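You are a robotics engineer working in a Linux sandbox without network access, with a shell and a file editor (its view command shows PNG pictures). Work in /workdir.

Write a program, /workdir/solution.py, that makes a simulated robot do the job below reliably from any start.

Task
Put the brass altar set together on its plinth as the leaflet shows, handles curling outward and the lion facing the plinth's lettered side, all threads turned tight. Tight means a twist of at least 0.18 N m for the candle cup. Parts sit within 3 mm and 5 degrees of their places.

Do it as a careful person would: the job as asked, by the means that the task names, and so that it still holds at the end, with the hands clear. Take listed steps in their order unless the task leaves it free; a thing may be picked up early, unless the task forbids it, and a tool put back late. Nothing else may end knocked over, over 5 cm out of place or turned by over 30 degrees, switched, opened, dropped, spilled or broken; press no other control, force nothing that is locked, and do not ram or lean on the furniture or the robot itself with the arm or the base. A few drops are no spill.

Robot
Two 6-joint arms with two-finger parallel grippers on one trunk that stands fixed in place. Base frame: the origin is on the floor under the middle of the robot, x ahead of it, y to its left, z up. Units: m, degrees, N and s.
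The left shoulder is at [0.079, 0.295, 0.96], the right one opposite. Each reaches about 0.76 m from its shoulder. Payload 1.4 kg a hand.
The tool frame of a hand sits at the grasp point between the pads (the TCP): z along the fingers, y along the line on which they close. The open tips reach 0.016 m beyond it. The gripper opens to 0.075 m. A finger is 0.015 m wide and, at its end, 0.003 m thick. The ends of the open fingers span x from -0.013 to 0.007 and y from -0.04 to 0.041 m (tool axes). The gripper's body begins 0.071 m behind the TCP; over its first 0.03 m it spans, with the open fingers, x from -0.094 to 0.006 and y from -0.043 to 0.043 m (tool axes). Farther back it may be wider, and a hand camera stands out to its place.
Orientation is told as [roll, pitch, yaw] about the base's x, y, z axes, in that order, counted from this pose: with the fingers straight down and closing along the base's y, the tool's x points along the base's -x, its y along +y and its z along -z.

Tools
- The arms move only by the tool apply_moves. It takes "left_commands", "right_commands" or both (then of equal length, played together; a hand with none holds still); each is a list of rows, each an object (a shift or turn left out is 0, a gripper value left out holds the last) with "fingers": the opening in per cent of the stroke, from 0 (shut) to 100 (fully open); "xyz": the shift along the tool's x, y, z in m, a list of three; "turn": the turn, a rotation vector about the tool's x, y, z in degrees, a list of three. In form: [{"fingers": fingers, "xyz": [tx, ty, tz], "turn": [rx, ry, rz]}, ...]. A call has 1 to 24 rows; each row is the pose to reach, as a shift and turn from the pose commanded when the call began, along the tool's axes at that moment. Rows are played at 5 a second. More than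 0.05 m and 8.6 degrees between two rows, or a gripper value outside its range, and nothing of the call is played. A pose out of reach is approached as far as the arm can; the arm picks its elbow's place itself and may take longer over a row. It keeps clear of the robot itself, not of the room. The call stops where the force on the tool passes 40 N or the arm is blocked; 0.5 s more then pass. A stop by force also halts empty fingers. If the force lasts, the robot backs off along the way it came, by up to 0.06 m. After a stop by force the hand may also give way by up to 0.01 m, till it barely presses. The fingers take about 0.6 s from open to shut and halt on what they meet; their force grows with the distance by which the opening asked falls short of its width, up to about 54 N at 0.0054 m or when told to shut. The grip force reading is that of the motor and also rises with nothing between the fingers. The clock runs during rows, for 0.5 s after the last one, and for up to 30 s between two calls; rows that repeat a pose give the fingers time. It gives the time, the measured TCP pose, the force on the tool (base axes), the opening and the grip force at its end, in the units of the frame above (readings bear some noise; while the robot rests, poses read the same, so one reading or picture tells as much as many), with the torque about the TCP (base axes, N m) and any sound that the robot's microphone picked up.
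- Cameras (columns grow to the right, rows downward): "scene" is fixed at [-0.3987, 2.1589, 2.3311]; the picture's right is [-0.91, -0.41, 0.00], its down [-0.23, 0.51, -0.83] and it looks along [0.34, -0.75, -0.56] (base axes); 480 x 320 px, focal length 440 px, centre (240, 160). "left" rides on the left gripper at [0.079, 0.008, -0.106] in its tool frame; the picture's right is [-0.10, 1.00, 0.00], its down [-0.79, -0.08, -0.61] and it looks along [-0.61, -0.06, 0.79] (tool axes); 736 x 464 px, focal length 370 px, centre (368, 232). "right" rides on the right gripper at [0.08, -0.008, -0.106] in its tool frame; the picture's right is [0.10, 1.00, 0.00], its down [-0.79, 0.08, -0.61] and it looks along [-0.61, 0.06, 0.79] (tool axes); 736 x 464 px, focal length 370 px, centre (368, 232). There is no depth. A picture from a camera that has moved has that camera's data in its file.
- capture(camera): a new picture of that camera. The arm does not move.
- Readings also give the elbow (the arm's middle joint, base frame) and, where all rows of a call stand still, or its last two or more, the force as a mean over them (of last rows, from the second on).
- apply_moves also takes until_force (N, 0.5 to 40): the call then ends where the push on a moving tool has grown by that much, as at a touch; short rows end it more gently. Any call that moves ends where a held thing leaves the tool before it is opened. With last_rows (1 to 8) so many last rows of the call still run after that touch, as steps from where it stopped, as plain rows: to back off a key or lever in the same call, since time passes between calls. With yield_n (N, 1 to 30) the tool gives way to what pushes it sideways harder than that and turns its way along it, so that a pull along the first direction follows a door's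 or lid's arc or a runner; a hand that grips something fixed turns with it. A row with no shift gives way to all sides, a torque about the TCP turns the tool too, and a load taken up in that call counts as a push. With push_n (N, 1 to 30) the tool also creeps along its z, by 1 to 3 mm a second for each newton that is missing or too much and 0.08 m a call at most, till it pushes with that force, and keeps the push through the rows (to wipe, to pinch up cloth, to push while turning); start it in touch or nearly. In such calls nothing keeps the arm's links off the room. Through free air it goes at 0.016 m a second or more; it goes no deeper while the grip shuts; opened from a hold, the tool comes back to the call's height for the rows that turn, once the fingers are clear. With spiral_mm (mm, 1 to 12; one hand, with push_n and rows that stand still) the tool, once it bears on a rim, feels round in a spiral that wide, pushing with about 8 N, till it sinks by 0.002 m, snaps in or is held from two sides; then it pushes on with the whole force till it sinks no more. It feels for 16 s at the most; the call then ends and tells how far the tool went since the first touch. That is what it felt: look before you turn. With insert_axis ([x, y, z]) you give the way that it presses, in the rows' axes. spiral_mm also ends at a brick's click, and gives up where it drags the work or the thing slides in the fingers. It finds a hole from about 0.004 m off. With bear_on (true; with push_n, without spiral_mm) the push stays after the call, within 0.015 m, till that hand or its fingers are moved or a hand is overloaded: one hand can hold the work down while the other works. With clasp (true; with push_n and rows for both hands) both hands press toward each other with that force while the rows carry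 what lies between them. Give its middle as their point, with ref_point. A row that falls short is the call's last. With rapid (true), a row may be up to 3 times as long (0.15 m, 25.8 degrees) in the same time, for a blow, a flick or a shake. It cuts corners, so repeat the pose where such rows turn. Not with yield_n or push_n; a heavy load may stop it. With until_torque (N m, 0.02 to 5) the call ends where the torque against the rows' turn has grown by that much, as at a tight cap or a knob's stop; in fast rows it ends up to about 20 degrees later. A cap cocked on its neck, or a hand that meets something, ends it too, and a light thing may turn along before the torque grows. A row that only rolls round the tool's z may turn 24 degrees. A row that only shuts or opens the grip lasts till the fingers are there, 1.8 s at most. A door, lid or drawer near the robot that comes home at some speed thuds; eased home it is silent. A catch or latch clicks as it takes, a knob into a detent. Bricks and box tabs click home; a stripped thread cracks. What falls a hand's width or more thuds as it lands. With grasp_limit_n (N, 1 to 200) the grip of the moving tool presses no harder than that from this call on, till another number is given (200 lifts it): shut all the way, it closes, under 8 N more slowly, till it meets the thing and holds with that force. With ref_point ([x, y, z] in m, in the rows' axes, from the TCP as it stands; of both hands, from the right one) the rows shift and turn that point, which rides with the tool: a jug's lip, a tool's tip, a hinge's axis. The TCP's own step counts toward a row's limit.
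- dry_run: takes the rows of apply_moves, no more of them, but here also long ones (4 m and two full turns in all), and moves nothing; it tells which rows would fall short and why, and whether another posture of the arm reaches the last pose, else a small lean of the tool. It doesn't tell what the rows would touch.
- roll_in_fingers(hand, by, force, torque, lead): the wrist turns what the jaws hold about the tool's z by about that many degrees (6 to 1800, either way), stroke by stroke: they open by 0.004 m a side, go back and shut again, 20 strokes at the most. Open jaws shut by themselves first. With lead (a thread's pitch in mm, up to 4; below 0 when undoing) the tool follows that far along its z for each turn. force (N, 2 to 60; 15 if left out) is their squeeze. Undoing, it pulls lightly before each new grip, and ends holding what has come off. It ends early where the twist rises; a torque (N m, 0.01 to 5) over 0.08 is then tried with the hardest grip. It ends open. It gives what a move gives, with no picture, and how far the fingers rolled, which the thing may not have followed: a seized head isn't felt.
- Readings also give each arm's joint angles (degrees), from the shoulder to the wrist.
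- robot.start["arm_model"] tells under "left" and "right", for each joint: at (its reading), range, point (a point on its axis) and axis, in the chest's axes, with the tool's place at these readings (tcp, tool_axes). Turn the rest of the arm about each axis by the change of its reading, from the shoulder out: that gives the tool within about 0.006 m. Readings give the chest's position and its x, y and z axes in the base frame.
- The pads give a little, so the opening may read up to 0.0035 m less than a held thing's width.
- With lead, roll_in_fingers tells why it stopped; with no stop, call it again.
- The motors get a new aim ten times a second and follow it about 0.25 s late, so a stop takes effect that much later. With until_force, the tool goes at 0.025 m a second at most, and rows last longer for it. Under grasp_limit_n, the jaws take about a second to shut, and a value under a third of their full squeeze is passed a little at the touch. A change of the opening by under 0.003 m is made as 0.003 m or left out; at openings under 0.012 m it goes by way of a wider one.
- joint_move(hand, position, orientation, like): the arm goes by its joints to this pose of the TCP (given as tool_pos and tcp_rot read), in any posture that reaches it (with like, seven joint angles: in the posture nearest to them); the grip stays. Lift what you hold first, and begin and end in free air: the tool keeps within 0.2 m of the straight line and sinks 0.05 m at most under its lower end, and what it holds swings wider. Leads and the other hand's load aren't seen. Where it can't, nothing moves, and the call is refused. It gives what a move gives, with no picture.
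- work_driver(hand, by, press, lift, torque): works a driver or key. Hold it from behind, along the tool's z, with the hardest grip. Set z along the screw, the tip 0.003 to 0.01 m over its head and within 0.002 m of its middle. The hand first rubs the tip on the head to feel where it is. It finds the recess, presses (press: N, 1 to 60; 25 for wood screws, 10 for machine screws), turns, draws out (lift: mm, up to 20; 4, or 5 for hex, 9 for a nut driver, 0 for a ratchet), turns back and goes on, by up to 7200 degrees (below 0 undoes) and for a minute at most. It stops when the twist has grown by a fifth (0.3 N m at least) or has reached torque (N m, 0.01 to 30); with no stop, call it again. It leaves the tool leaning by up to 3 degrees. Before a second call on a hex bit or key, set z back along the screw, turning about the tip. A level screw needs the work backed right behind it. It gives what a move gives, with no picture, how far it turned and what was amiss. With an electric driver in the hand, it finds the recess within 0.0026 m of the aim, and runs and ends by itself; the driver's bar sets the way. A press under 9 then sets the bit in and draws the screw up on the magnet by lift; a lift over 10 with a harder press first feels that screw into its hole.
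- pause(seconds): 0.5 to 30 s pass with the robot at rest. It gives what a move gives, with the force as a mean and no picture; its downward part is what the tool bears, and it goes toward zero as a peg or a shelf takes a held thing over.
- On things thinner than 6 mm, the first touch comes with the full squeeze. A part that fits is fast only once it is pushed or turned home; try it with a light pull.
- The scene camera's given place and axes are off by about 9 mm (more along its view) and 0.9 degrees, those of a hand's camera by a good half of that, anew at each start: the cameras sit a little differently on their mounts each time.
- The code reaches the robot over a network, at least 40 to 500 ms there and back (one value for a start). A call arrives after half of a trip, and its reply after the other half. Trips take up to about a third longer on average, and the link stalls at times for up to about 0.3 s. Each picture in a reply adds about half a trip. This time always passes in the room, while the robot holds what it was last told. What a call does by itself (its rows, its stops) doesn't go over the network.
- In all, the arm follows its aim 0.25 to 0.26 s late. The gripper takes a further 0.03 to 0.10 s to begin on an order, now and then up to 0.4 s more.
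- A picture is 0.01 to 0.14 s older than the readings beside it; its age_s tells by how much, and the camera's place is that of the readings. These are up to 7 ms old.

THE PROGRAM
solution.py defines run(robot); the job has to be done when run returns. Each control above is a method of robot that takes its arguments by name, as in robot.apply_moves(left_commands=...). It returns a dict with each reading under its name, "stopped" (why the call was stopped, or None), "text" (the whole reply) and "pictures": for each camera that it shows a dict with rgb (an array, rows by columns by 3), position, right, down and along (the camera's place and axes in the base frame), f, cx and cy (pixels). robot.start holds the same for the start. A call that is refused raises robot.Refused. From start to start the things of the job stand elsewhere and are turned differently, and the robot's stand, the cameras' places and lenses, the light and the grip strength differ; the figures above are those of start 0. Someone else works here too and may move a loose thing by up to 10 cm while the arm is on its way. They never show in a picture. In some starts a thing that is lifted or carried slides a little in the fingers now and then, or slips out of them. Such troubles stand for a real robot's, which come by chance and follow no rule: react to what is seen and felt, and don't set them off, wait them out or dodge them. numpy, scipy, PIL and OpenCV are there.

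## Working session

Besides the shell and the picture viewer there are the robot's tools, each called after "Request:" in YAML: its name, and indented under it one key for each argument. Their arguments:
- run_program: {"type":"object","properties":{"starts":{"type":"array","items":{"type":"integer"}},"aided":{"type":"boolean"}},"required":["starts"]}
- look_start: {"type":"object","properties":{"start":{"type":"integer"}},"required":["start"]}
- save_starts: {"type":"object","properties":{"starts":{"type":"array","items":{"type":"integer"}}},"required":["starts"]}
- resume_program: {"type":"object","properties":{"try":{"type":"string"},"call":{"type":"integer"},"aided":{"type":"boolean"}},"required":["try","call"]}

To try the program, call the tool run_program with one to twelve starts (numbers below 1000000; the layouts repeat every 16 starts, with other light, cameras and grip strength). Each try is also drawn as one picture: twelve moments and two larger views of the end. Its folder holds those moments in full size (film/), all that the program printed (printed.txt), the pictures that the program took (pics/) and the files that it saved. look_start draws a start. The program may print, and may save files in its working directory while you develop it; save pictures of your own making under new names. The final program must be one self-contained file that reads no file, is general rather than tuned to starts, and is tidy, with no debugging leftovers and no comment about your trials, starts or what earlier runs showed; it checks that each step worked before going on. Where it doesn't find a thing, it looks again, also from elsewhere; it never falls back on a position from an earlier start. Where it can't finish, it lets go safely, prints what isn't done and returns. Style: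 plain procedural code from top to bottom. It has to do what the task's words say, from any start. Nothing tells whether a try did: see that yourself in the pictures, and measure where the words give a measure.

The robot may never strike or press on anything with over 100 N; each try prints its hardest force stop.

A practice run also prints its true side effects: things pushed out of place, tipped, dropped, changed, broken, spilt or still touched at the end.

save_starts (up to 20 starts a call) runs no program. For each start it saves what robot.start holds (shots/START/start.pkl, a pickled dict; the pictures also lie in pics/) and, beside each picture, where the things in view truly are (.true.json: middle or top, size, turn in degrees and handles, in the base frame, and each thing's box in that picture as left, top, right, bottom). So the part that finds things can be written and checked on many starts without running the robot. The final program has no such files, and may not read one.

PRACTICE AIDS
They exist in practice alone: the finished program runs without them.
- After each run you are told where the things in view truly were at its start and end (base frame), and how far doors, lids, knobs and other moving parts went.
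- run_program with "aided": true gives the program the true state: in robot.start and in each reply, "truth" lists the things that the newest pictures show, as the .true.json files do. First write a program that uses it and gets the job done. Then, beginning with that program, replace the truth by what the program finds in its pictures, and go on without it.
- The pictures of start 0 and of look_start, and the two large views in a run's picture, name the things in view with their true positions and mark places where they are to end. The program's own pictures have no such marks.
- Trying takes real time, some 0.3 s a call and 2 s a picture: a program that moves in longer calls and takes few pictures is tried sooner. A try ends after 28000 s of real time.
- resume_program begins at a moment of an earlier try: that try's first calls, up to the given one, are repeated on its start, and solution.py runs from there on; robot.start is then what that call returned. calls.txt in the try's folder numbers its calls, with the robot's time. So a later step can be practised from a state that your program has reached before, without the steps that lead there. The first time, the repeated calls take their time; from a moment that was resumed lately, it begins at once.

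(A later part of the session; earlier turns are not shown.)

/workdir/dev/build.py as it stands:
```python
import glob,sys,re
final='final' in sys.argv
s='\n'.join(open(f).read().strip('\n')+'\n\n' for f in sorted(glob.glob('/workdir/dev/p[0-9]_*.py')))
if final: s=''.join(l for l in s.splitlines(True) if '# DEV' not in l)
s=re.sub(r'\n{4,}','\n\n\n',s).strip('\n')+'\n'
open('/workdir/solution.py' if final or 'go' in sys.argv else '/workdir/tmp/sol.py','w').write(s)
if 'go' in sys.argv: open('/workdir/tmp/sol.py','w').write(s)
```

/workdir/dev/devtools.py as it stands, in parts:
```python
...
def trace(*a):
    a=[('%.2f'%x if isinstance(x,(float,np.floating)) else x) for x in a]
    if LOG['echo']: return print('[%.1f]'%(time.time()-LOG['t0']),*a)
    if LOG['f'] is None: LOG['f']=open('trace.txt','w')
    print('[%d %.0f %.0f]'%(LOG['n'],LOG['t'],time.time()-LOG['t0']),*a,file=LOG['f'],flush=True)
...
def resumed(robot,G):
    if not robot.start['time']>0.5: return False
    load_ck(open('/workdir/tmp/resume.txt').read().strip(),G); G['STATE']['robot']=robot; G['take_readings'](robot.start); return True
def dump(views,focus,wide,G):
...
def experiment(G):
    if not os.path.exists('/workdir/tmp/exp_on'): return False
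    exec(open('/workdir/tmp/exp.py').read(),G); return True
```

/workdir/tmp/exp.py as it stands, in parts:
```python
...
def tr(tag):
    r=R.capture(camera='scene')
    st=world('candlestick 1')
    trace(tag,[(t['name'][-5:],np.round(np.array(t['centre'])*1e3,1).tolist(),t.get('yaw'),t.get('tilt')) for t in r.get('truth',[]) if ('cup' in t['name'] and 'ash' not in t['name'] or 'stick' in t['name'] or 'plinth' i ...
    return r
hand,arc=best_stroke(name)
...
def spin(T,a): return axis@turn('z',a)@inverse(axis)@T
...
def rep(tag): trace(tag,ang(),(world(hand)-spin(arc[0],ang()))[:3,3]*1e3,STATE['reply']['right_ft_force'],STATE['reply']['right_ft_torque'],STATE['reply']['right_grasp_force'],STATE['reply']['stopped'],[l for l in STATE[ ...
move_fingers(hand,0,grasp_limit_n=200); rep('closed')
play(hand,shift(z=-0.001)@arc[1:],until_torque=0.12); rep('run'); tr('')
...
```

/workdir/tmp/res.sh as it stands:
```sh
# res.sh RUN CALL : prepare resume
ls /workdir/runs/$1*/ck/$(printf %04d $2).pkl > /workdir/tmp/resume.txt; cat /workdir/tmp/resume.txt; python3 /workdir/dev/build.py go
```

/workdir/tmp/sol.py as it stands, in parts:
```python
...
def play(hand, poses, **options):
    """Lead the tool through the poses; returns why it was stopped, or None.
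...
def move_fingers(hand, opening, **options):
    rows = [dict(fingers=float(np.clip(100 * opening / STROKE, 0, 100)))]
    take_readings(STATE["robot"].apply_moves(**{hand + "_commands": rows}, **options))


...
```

Request:
resume_program:
  try: "014_start2"
  call: 510
  aided: true

```text
start 2: the program ran to its end; ended at 840 s after 45 calls; force stops 0; side effects: brass cup on the floor; picture: runs/015_start2/film.png
truly, at the start (base frame, m): wooden plinth middle [0.528, 0.021, 0.757], turned -90.0 degrees; brass censer middle [0.597, 0.304, 0.788], turned -102.0 degrees; copper ash cup middle [0.698, 0.071, 0.763], turned 158.0 degrees; lion lid middle [0.486, 0.383, 0.771], turned -107.0 degrees; curled handle middle [0.368, 0.083, 0.747], turned 157.0 degrees; brass candlestick middle [0.662, -0.047, 0.806], turned 53.0 degrees; drip pan middle [0.579, -0.316, 0.748], turned -99.0 degrees; curled handle middle [0.402, -0.097, 0.747], turned -102.0 degrees; brass candlestick middle [0.723, -0.246, 0.806], turned -12.0 degrees; drip pan middle [0.469, -0.306, 0.748], turned -19.0 degrees; candle cup middle [0.465, 0.241, 0.755], turned 86.0 degrees; candle cup middle [0.476, -0.206, 0.755], turned 34.0 degrees
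truly, at the end (base frame, m): wooden plinth middle [0.528, 0.021, 0.757], turned -90.0 degrees; brass censer middle [0.529, 0.021, 0.815], turned -91.0 degrees; copper ash cup middle [0.53, 0.021, 0.853], turned 159.0 degrees; lion lid middle [0.53, 0.02, 0.899], turned -91.0 degrees; curled handle middle [0.53, 0.076, 0.86], turned 90.0 degrees; brass candlestick middle [0.527, 0.15, 0.835], turned 89.0 degrees; drip pan middle [0.528, -0.11, 0.879], turned -78.0 degrees; curled handle middle [0.528, -0.034, 0.86], turned -90.0 degrees; brass candlestick middle [0.527, -0.109, 0.832], turned 1.0 degrees; drip pan middle [0.497, 0.233, 0.748], turned 78.0 degrees; candle cup middle [0.527, -0.109, 0.905], turned -85.0 degrees; leaflet middle [0.881, 0.09, 0.873], turned -99.0 degrees
```

```bash
cd /workdir; cat runs/015_start2/trace.txt | cut -c1-350
```

```text
[430 796 302] closed 0.39 [-1.39  0.54 -0.27] [0.1, -0.1, 1.1] [-0.04, 0.09, -0.02] 60.20 None []
[432 803 318] stopped stopped in row 14 (right hand): the torque grew by the amount asked; t
[432 803 318] run -91.05 [0.25 0.36 0.03] [0.3, 0.3, 4.2] [0.06, 0.15, -0.1] 59.80 stopped in row 14 (right hand): the torque grew by the amount asked; the commanded pose is now the measured one []
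[433 803 319]  [('linth', [528.0, 21.0, 757.0], -90.0, 0), ('stick', [528.0, -108.0, 833.0], 0.0, 1), ('e cup', [528.0, -107.0, 906.0], -95.0, 1)]
[434 804 321] open -90.47 [-1.19  0.22 -1.97] [1.7, 0.6, 0.3] [0.0, 0.04, 0.0] 0.10 None []
[435 804 321]  [('linth', [528.0, 21.0, 757.0], -90.0, 0), ('stick', [528.0, -109.0, 832.0], 0.0, 0), ('e cup', [528.0, -109.0, 905.0], -95.0, 0)]
[441 812 327] back -59.95 [ 0.02 -0.2   0.38] [-1.0, -0.2, -0.8] [0.0, -0.06, -0.01] 0.00 None []
[442 813 328] closed -59.77 [ 0.31 -0.17  0.98] [1.9, 0.1, 1.1] [0.07, 0.02, -0.04] 60.40 None []
[443 814 331] step -61.11 [-0.56  0.93  0.88] [0.2, -2.3, 1.7] [0.0, 0.08, 0.16] 60.00 None []
[444 815 333] step -62.84 [-0.85  0.62  0.78] [1.9, -0.6, 3.6] [-0.03, 0.28, 0.24] 59.70 None []
[445 815 334]  [('linth', [528.0, 21.0, 757.0], -90.0, 0), ('stick', [527.0, -109.0, 833.0], -2.0, 0), ('e cup', [527.0, -109.0, 906.0], -98.0, 0)]
[446 816 336] step -65.03 [-0.72  0.83  0.68] [2.1, -1.8, 4.8] [0.03, 0.33, 0.33] 60.60 None []
[447 817 339] step -66.93 [-0.2   0.65  0.48] [-0.2, -0.3, 3.1] [0.0, 0.08, 0.47] 60.10 None []
[448 817 340]  [('linth', [528.0, 21.0, 757.0], -90.0, 0), ('stick', [527.0, -109.0, 833.0], -2.0, 0), ('e cup', [527.0, -108.0, 906.0], -102.0, 0)]
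[449 818 342] open -68.89 [ 0.04  0.25 -0.9 ] [-1.3, -1.1, -0.2] [0.01, 0.02, 0.05] 0.10 None []
[450 818 342]  [('linth', [528.0, 21.0, 757.0], -90.0, 0), ('stick', [527.0, -109.0, 832.0], -2.0, 0), ('e cup', [527.0, -109.0, 905.0], -102.0, 0)]
[456 825 347] closed -69.87 [ 0.33 -0.59  0.59] [1.3, 0.2, -0.4] [0.05, -0.01, -0.01] 59.70 None []
[457 826 349] undo -68.93 [ 0.48 -0.53  0.39] [-1.0, -0.2, -0.5] [0.09, -0.05, -0.03] 60.10 None []
[458 827 352] undo -67.41 [1.16 0.29 0.59] [1.0, 1.0, -0.2] [0.1, -0.08, -0.16] 60.30 None []
[459 828 354] undo -66.18 [ 0.52 -0.48  0.39] [1.3, -0.2, 1.1] [0.02, -0.02, -0.23] 60.20 None []
[460 828 355]  [('linth', [528.0, 21.0, 757.0], -90.0, 0), ('stick', [527.0, -109.0, 833.0], 1.0, 0), ('e cup', [527.0, -109.0, 905.0], -99.0, 0)]
[461 829 357] undo -64.77 [ 0.83 -0.8   0.4 ] [3.0, 1.2, 3.6] [-0.13, 0.13, -0.34] 60.00 None []
[462 830 359] undo -63.04 [ 0.3  -0.13  0.09] [-2.1, -0.1, -0.1] [0.12, -0.11, -0.32] 60.20 None []
[463 831 361] undo -60.97 [ 0.49 -0.42  0.09] [-1.3, 0.3, 0.0] [0.03, -0.11, -0.29] 60.40 None []
[464 831 362]  [('linth', [528.0, 21.0, 757.0], -90.0, 0), ('stick', [527.0, -109.0, 833.0], 1.0, 0), ('e cup', [527.0, -109.0, 905.0], -96.0, 0)]
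[465 832 365] undo -59.57 [0.38 0.14 0.28] [2.5, 1.7, 2.8] [-0.03, 0.21, -0.29] 60.00 None []
[466 833 367] undo -57.54 [0.05 0.01 0.18] [-2.0, -0.9, -0.1] [0.07, -0.14, -0.21] 60.50 None []
[467 834 370] undo -56.44 [-0.03  0.25  0.27] [0.6, 0.2, -0.9] [0.05, -0.01, -0.18] 59.90 None []
[468 834 370]  [('linth', [528.0, 21.0, 757.0], -90.0, 0), ('stick', [527.0, -109.0, 833.0], 1.0, 0), ('e cup', [527.0, -109.0, 906.0], -92.0, 0)]
[469 835 373] undo -54.74 [-0.16  0.51 -0.13] [-1.6, 0.0, -0.2] [0.05, 0.01, -0.13] 59.60 None []
[470 836 375] undo -53.18 [ 0.18 -0.21  0.36] [-2.1, -1.9, -0.4] [0.11, -0.14, -0.21] 59.90 None []
[471 837 378] undo -51.71 [ 0.21 -0.76 -0.04] [-0.5, 0.4, -0.6] [-0.05, -0.02, -0.1] 59.90 None []
[472 837 379]  [('linth', [528.0, 21.0, 757.0], -90.0, 0), ('stick', [527.0, -110.0, 833.0], 1.0, 0), ('e cup', [527.0, -110.0, 906.0], -87.0, 0)]
[473 838 381] undo -50.24 [-0.23  0.08  0.15] [-2.1, -0.4, -0.3] [0.09, -0.04, -0.13] 60.10 None []
```

```bash
cd /workdir; python3 - <<'E'
s=open('tmp/exp.py').read()
s=s[:s.index("move_fingers(hand,0,grasp")]+'''
for k in range(1,16):
    play(hand,[spin(arc[0],-60-3*k)]); rep('step'); 
    if k%3==0: tr('')
move_fingers(hand,0.045); tr('')
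trace(STATE['reply']['text'])
'''
open('tmp/exp.py','w').write(s)
E
bash tmp/res.sh 014 429
```

```text
/workdir/runs/014_start2/ck/0429.pkl
```

Request:
resume_program:
  try: "015_start2"
  call: 442
  aided: true

```text
start 2: the program crashed; ended at 639 s after 1 calls; force stops 0; side effects: brass cup on the floor; brass cup is still touched; picture: runs/016_start2/film.png
truly, at the start (base frame, m): wooden plinth middle [0.528, 0.021, 0.757], turned -90.0 degrees; brass censer middle [0.597, 0.304, 0.788], turned -102.0 degrees; copper ash cup middle [0.698, 0.071, 0.763], turned 158.0 degrees; lion lid middle [0.486, 0.383, 0.771], turned -107.0 degrees; curled handle middle [0.368, 0.083, 0.747], turned 157.0 degrees; brass candlestick middle [0.662, -0.047, 0.806], turned 53.0 degrees; drip pan middle [0.579, -0.316, 0.748], turned -99.0 degrees; curled handle middle [0.402, -0.097, 0.747], turned -102.0 degrees; brass candlestick middle [0.723, -0.246, 0.806], turned -12.0 degrees; drip pan middle [0.469, -0.306, 0.748], turned -19.0 degrees; candle cup middle [0.465, 0.241, 0.755], turned 86.0 degrees; candle cup middle [0.476, -0.206, 0.755], turned 34.0 degrees
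truly, at the end (base frame, m): wooden plinth middle [0.528, 0.021, 0.757], turned -91.0 degrees; brass censer middle [0.529, 0.021, 0.815], turned -91.0 degrees; copper ash cup middle [0.53, 0.021, 0.853], turned 159.0 degrees; lion lid middle [0.53, 0.02, 0.899], turned -91.0 degrees; curled handle middle [0.53, 0.076, 0.86], turned 90.0 degrees; brass candlestick middle [0.528, 0.15, 0.835], turned 89.0 degrees; drip pan middle [0.527, -0.11, 0.879], turned -81.0 degrees; curled handle middle [0.528, -0.035, 0.86], turned -90.0 degrees; brass candlestick middle [0.526, -0.109, 0.833], turned -2.0 degrees; drip pan middle [0.497, 0.233, 0.748], turned 78.0 degrees; candle cup middle [0.526, -0.11, 0.91], turned 46.0 degrees; leaflet middle [0.881, 0.09, 0.873], turned -99.0 degrees
Traceback (most recent call last):
  File "solution.py", line 1770, in run
    if experiment(globals()): return  # DEV
       ~~~~~~~~~~^^^^^^^^^^^
  File "/workdir/dev/devtools.py", line 56, in experiment
    exec(open('/workdir/tmp/exp.py').read(),G); return True
    ~~~~^^^^^^^^^^^^^^^^^^^^^^^^^^^^^^^^^^^^^^
  File "<string>", line 15, in <module>
  File "solution.py", line 873, in play
    take_readings(STATE["robot"].apply_moves(**{hand + "_commands": rows}, **options))
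                  ~~~~~~~~~~~~~~~~~~~~~~~~~~^^^^^^^^^^^^^^^^^^^^^^^^^^^^^^^^^^^^^^^^^
  File "/workdir/dev/devtools.py", line 16, in f
    LOG['n']+=1; r=getattr(s.r,k)(**kw); LOG['t']=r.get('time',LOG['t']); LOG['last']=r
                   ~~~~~~~~~~~~~~^^^^^^
Refused: row 1 steps farther than a row can; nothing moved
```

```bash
cd /workdir; cat runs/016_start2/trace.txt | cut -c1-350; tail -3 runs/015_start2/calls.txt
```

```text
553 837.4 s capture
554 838.5 s apply_moves
555 839.6 s apply_movescat: runs/016_start2/trace.txt: No such file or directory
```

Request:
resume_program:
  try: "015_start2"
  call: 523
  aided: true

```text
start 2: the program crashed; ended at 816 s after 1 calls; force stops 0; side effects: brass cup on the floor; brass cup is still touched; picture: runs/017_start2/film.png
truly, at the start (base frame, m): wooden plinth middle [0.528, 0.021, 0.757], turned -90.0 degrees; brass censer middle [0.597, 0.304, 0.788], turned -102.0 degrees; copper ash cup middle [0.698, 0.071, 0.763], turned 158.0 degrees; lion lid middle [0.486, 0.383, 0.771], turned -107.0 degrees; curled handle middle [0.368, 0.083, 0.747], turned 157.0 degrees; brass candlestick middle [0.662, -0.047, 0.806], turned 53.0 degrees; drip pan middle [0.579, -0.316, 0.748], turned -99.0 degrees; curled handle middle [0.402, -0.097, 0.747], turned -102.0 degrees; brass candlestick middle [0.723, -0.246, 0.806], turned -12.0 degrees; drip pan middle [0.469, -0.306, 0.748], turned -19.0 degrees; candle cup middle [0.465, 0.241, 0.755], turned 86.0 degrees; candle cup middle [0.476, -0.206, 0.755], turned 34.0 degrees
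truly, at the end (base frame, m): wooden plinth middle [0.528, 0.021, 0.757], turned -90.0 degrees; brass censer middle [0.529, 0.021, 0.815], turned -91.0 degrees; copper ash cup middle [0.53, 0.021, 0.853], turned 159.0 degrees; lion lid middle [0.53, 0.02, 0.899], turned -91.0 degrees; curled handle middle [0.53, 0.076, 0.86], turned 90.0 degrees; brass candlestick middle [0.527, 0.15, 0.835], turned 89.0 degrees; drip pan middle [0.528, -0.109, 0.879], turned -79.0 degrees; curled handle middle [0.528, -0.034, 0.86], turned -90.0 degrees; brass candlestick middle [0.527, -0.109, 0.833], turned 0.0 degrees; drip pan middle [0.497, 0.233, 0.748], turned 78.0 degrees; candle cup middle [0.527, -0.108, 0.906], turned -95.0 degrees; leaflet middle [0.881, 0.09, 0.873], turned -99.0 degrees
Traceback (most recent call last):
  File "solution.py", line 1770, in run
    if experiment(globals()): return  # DEV
       ~~~~~~~~~~^^^^^^^^^^^
  File "/workdir/dev/devtools.py", line 56, in experiment
    exec(open('/workdir/tmp/exp.py').read(),G); return True
    ~~~~^^^^^^^^^^^^^^^^^^^^^^^^^^^^^^^^^^^^^^
  File "<string>", line 15, in <module>
  File "solution.py", line 873, in play
    take_readings(STATE["robot"].apply_moves(**{hand + "_commands": rows}, **options))
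                  ~~~~~~~~~~~~~~~~~~~~~~~~~~^^^^^^^^^^^^^^^^^^^^^^^^^^^^^^^^^^^^^^^^^
  File "/workdir/dev/devtools.py", line 16, in f
    LOG['n']+=1; r=getattr(s.r,k)(**kw); LOG['t']=r.get('time',LOG['t']); LOG['last']=r
                   ~~~~~~~~~~~~~~^^^^^^
Refused: row 1 steps farther than a row can; nothing moved
```

```bash
cd /workdir; cat runs/017_start2/trace.txt | cut -c1-350
```

```text
cat: runs/017_start2/trace.txt: No such file or directory
```

```bash
cd /workdir; sed -i "s/G\['take_readings'\](robot.start); return True/G['take_readings'](robot.start); [a.pop('aimed',None) for a in G['ARMS'].values()]; return True/" dev/devtools.py; bash tmp/res.sh 014 429
```

```text
/workdir/runs/014_start2/ck/0429.pkl
```

Request:
resume_program:
  try: "015_start2"
  call: 523
  aided: true

```text
start 2: the program ran to its end; ended at 833 s after 22 calls; force stops 0; side effects: brass cup on the floor; picture: runs/018_start2/film.png
truly, at the start (base frame, m): wooden plinth middle [0.528, 0.021, 0.757], turned -90.0 degrees; brass censer middle [0.597, 0.304, 0.788], turned -102.0 degrees; copper ash cup middle [0.698, 0.071, 0.763], turned 158.0 degrees; lion lid middle [0.486, 0.383, 0.771], turned -107.0 degrees; curled handle middle [0.368, 0.083, 0.747], turned 157.0 degrees; brass candlestick middle [0.662, -0.047, 0.806], turned 53.0 degrees; drip pan middle [0.579, -0.316, 0.748], turned -99.0 degrees; curled handle middle [0.402, -0.097, 0.747], turned -102.0 degrees; brass candlestick middle [0.723, -0.246, 0.806], turned -12.0 degrees; drip pan middle [0.469, -0.306, 0.748], turned -19.0 degrees; candle cup middle [0.465, 0.241, 0.755], turned 86.0 degrees; candle cup middle [0.476, -0.206, 0.755], turned 34.0 degrees
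truly, at the end (base frame, m): wooden plinth middle [0.528, 0.021, 0.757], turned -91.0 degrees; brass censer middle [0.529, 0.021, 0.815], turned -91.0 degrees; copper ash cup middle [0.53, 0.021, 0.853], turned 159.0 degrees; lion lid middle [0.53, 0.02, 0.899], turned -91.0 degrees; curled handle middle [0.53, 0.076, 0.86], turned 90.0 degrees; brass candlestick middle [0.527, 0.15, 0.835], turned 89.0 degrees; drip pan middle [0.528, -0.11, 0.879], turned -81.0 degrees; curled handle middle [0.528, -0.034, 0.86], turned -90.0 degrees; brass candlestick middle [0.527, -0.109, 0.832], turned -2.0 degrees; drip pan middle [0.497, 0.233, 0.748], turned 78.0 degrees; candle cup middle [0.527, -0.109, 0.905], turned -118.0 degrees; leaflet middle [0.881, 0.09, 0.873], turned -99.0 degrees
```

```bash
cd /workdir; cat runs/018_start2/trace.txt | cut -c1-350
```

```text
[430 817 14] step -61.77 [-0.61  0.69  0.68] [1.4, -0.1, 3.2] [0.02, 0.25, 0.13] 60.20 None []
[431 818 16] step -64.89 [-1.35  1.1   0.68] [2.5, -0.8, 4.0] [0.03, 0.29, 0.33] 59.90 None []
[432 819 19] step -67.63 [-0.66  0.69  0.27] [-1.1, -2.4, 3.9] [-0.05, 0.23, 0.48] 60.00 None []
[433 819 20]  [('linth', [528.0, 21.0, 757.0], -90.0, 0), ('stick', [527.0, -109.0, 833.0], -2.0, 0), ('e cup', [527.0, -109.0, 906.0], -103.0, 0)]
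[434 820 23] step -70.99 [-0.28  0.82  0.47] [-0.2, -1.8, 1.8] [0.06, 0.14, 0.52] 60.10 None []
[435 821 25] step -74.02 [-0.1   1.06  0.35] [-3.4, -3.3, 1.3] [0.1, 0.04, 0.75] 60.30 None []
[436 822 27] step -76.88 [0.29 0.41 0.34] [-2.9, -3.0, 2.2] [0.05, 0.05, 0.89] 60.10 None []
[437 822 28]  [('linth', [528.0, 21.0, 757.0], -91.0, 0), ('stick', [527.0, -109.0, 833.0], -2.0, 1), ('e cup', [527.0, -108.0, 906.0], -112.0, 1)]
[438 823 31] step -79.98 [0.16 0.21 0.53] [0.3, -1.4, 1.4] [0.03, -0.09, 0.92] 60.10 None []
[439 824 34] step -83.11 [0.54 0.24 0.38] [-2.9, -2.7, 1.7] [0.0, -0.08, 1.01] 59.90 None []
[440 825 37] step -87.25 [ 0.29 -1.27  0.67] [-0.6, -0.9, 3.0] [-0.16, -0.01, 0.96] 60.00 None []
[441 825 37]  [('linth', [528.0, 21.0, 757.0], -91.0, 0), ('stick', [527.0, -109.0, 833.0], -2.0, 1), ('e cup', [527.0, -108.0, 906.0], -117.0, 1)]
[442 826 40] step -90.77 [-0.03 -2.03  0.46] [-2.7, -2.4, 2.9] [-0.18, -0.08, 0.78] 59.90 None []
[443 827 43] step -93.76 [ 0.46 -0.7   0.4 ] [-0.8, -2.6, 6.1] [-0.01, -0.07, 0.9] 59.80 None []
[444 828 45] step -96.16 [ 0.96 -1.15  0.28] [-0.5, -2.6, 4.1] [-0.22, -0.11, 0.71] 59.80 None []
[445 828 46]  [('linth', [528.0, 21.0, 757.0], -91.0, 0), ('stick', [528.0, -109.0, 833.0], -2.0, 1), ('e cup', [529.0, -109.0, 906.0], -118.0, 1)]
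[446 829 49] step -99.76 [ 1.11 -1.51  0.14] [-3.1, -2.6, 3.0] [-0.27, -0.07, 0.56] 59.50 None []
[447 830 51] step -103.67 [ 1.33 -1.69  0.71] [-2.1, -2.8, 1.1] [-0.31, -0.09, 0.23] 60.50 None []
[448 831 54] step -106.51 [ 0.68 -1.44  0.57] [-1.8, -2.9, 1.8] [-0.24, -0.17, 0.19] 60.20 None []
[449 831 54]  [('linth', [528.0, 21.0, 757.0], -91.0, 0), ('stick', [528.0, -110.0, 833.0], -2.0, 1), ('e cup', [528.0, -111.0, 906.0], -118.0, 1)]
[451 833 57]  [('linth', [528.0, 21.0, 757.0], -91.0, 0), ('stick', [527.0, -109.0, 832.0], -2.0, 0), ('e cup', [527.0, -109.0, 905.0], -118.0, 0)]
[451 833 57] time: 832.7
left_tool_pos: [0.2222, 0.5116, 1.0316]
left_tcp_rot: [4.4, -8.0, 24.8]
left_ft_force: [0.4, 0.1, -0.3]
left_mean force: [0.04, 0.22, -0.03]
left_ft_torque: [0.0, 0.01, -0.03]
left_opening: 0.0403
left_grasp_force: 0.0
left_joint angles: [-48.2, 0.2, 0.0, 91.9, 78.9, 90.9, -23.2]
left_elbow: [0.0739, 0.3159, 1.224]
right_tool_pos: [0.5249, -0.105, 0.9197]
right_tcp_rot: [0.2, -39.5, -8.7]
right_ft_force: [0.4, 0.3, 1.1]
right_mean force: [-0.86, -0.85, 0.74]
right_ft_torque: [-0.03, -0.01, -0.01]
right_opening: 0.0445
right_grasp_force: 0.0
right_joint angles: [27.5, 30.9, 0.0, 84.0, 31.3, 111.9, 29.4]
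right_elbow: [0.1981, -0.2279, 1.1869]
right joints allow a turn about the tool's z of: [90.0, -150.0]
chest position: [0.0, -0.0, 0.9599]
chest axes: [[1.0, 0.0, 0.0], [0.0, 1.0, 0.0], [0.0, 0.0, 1.0]]
head pan, tilt: [0.8, 56.7]
stops so far: 1, the hardest at 40 N
```

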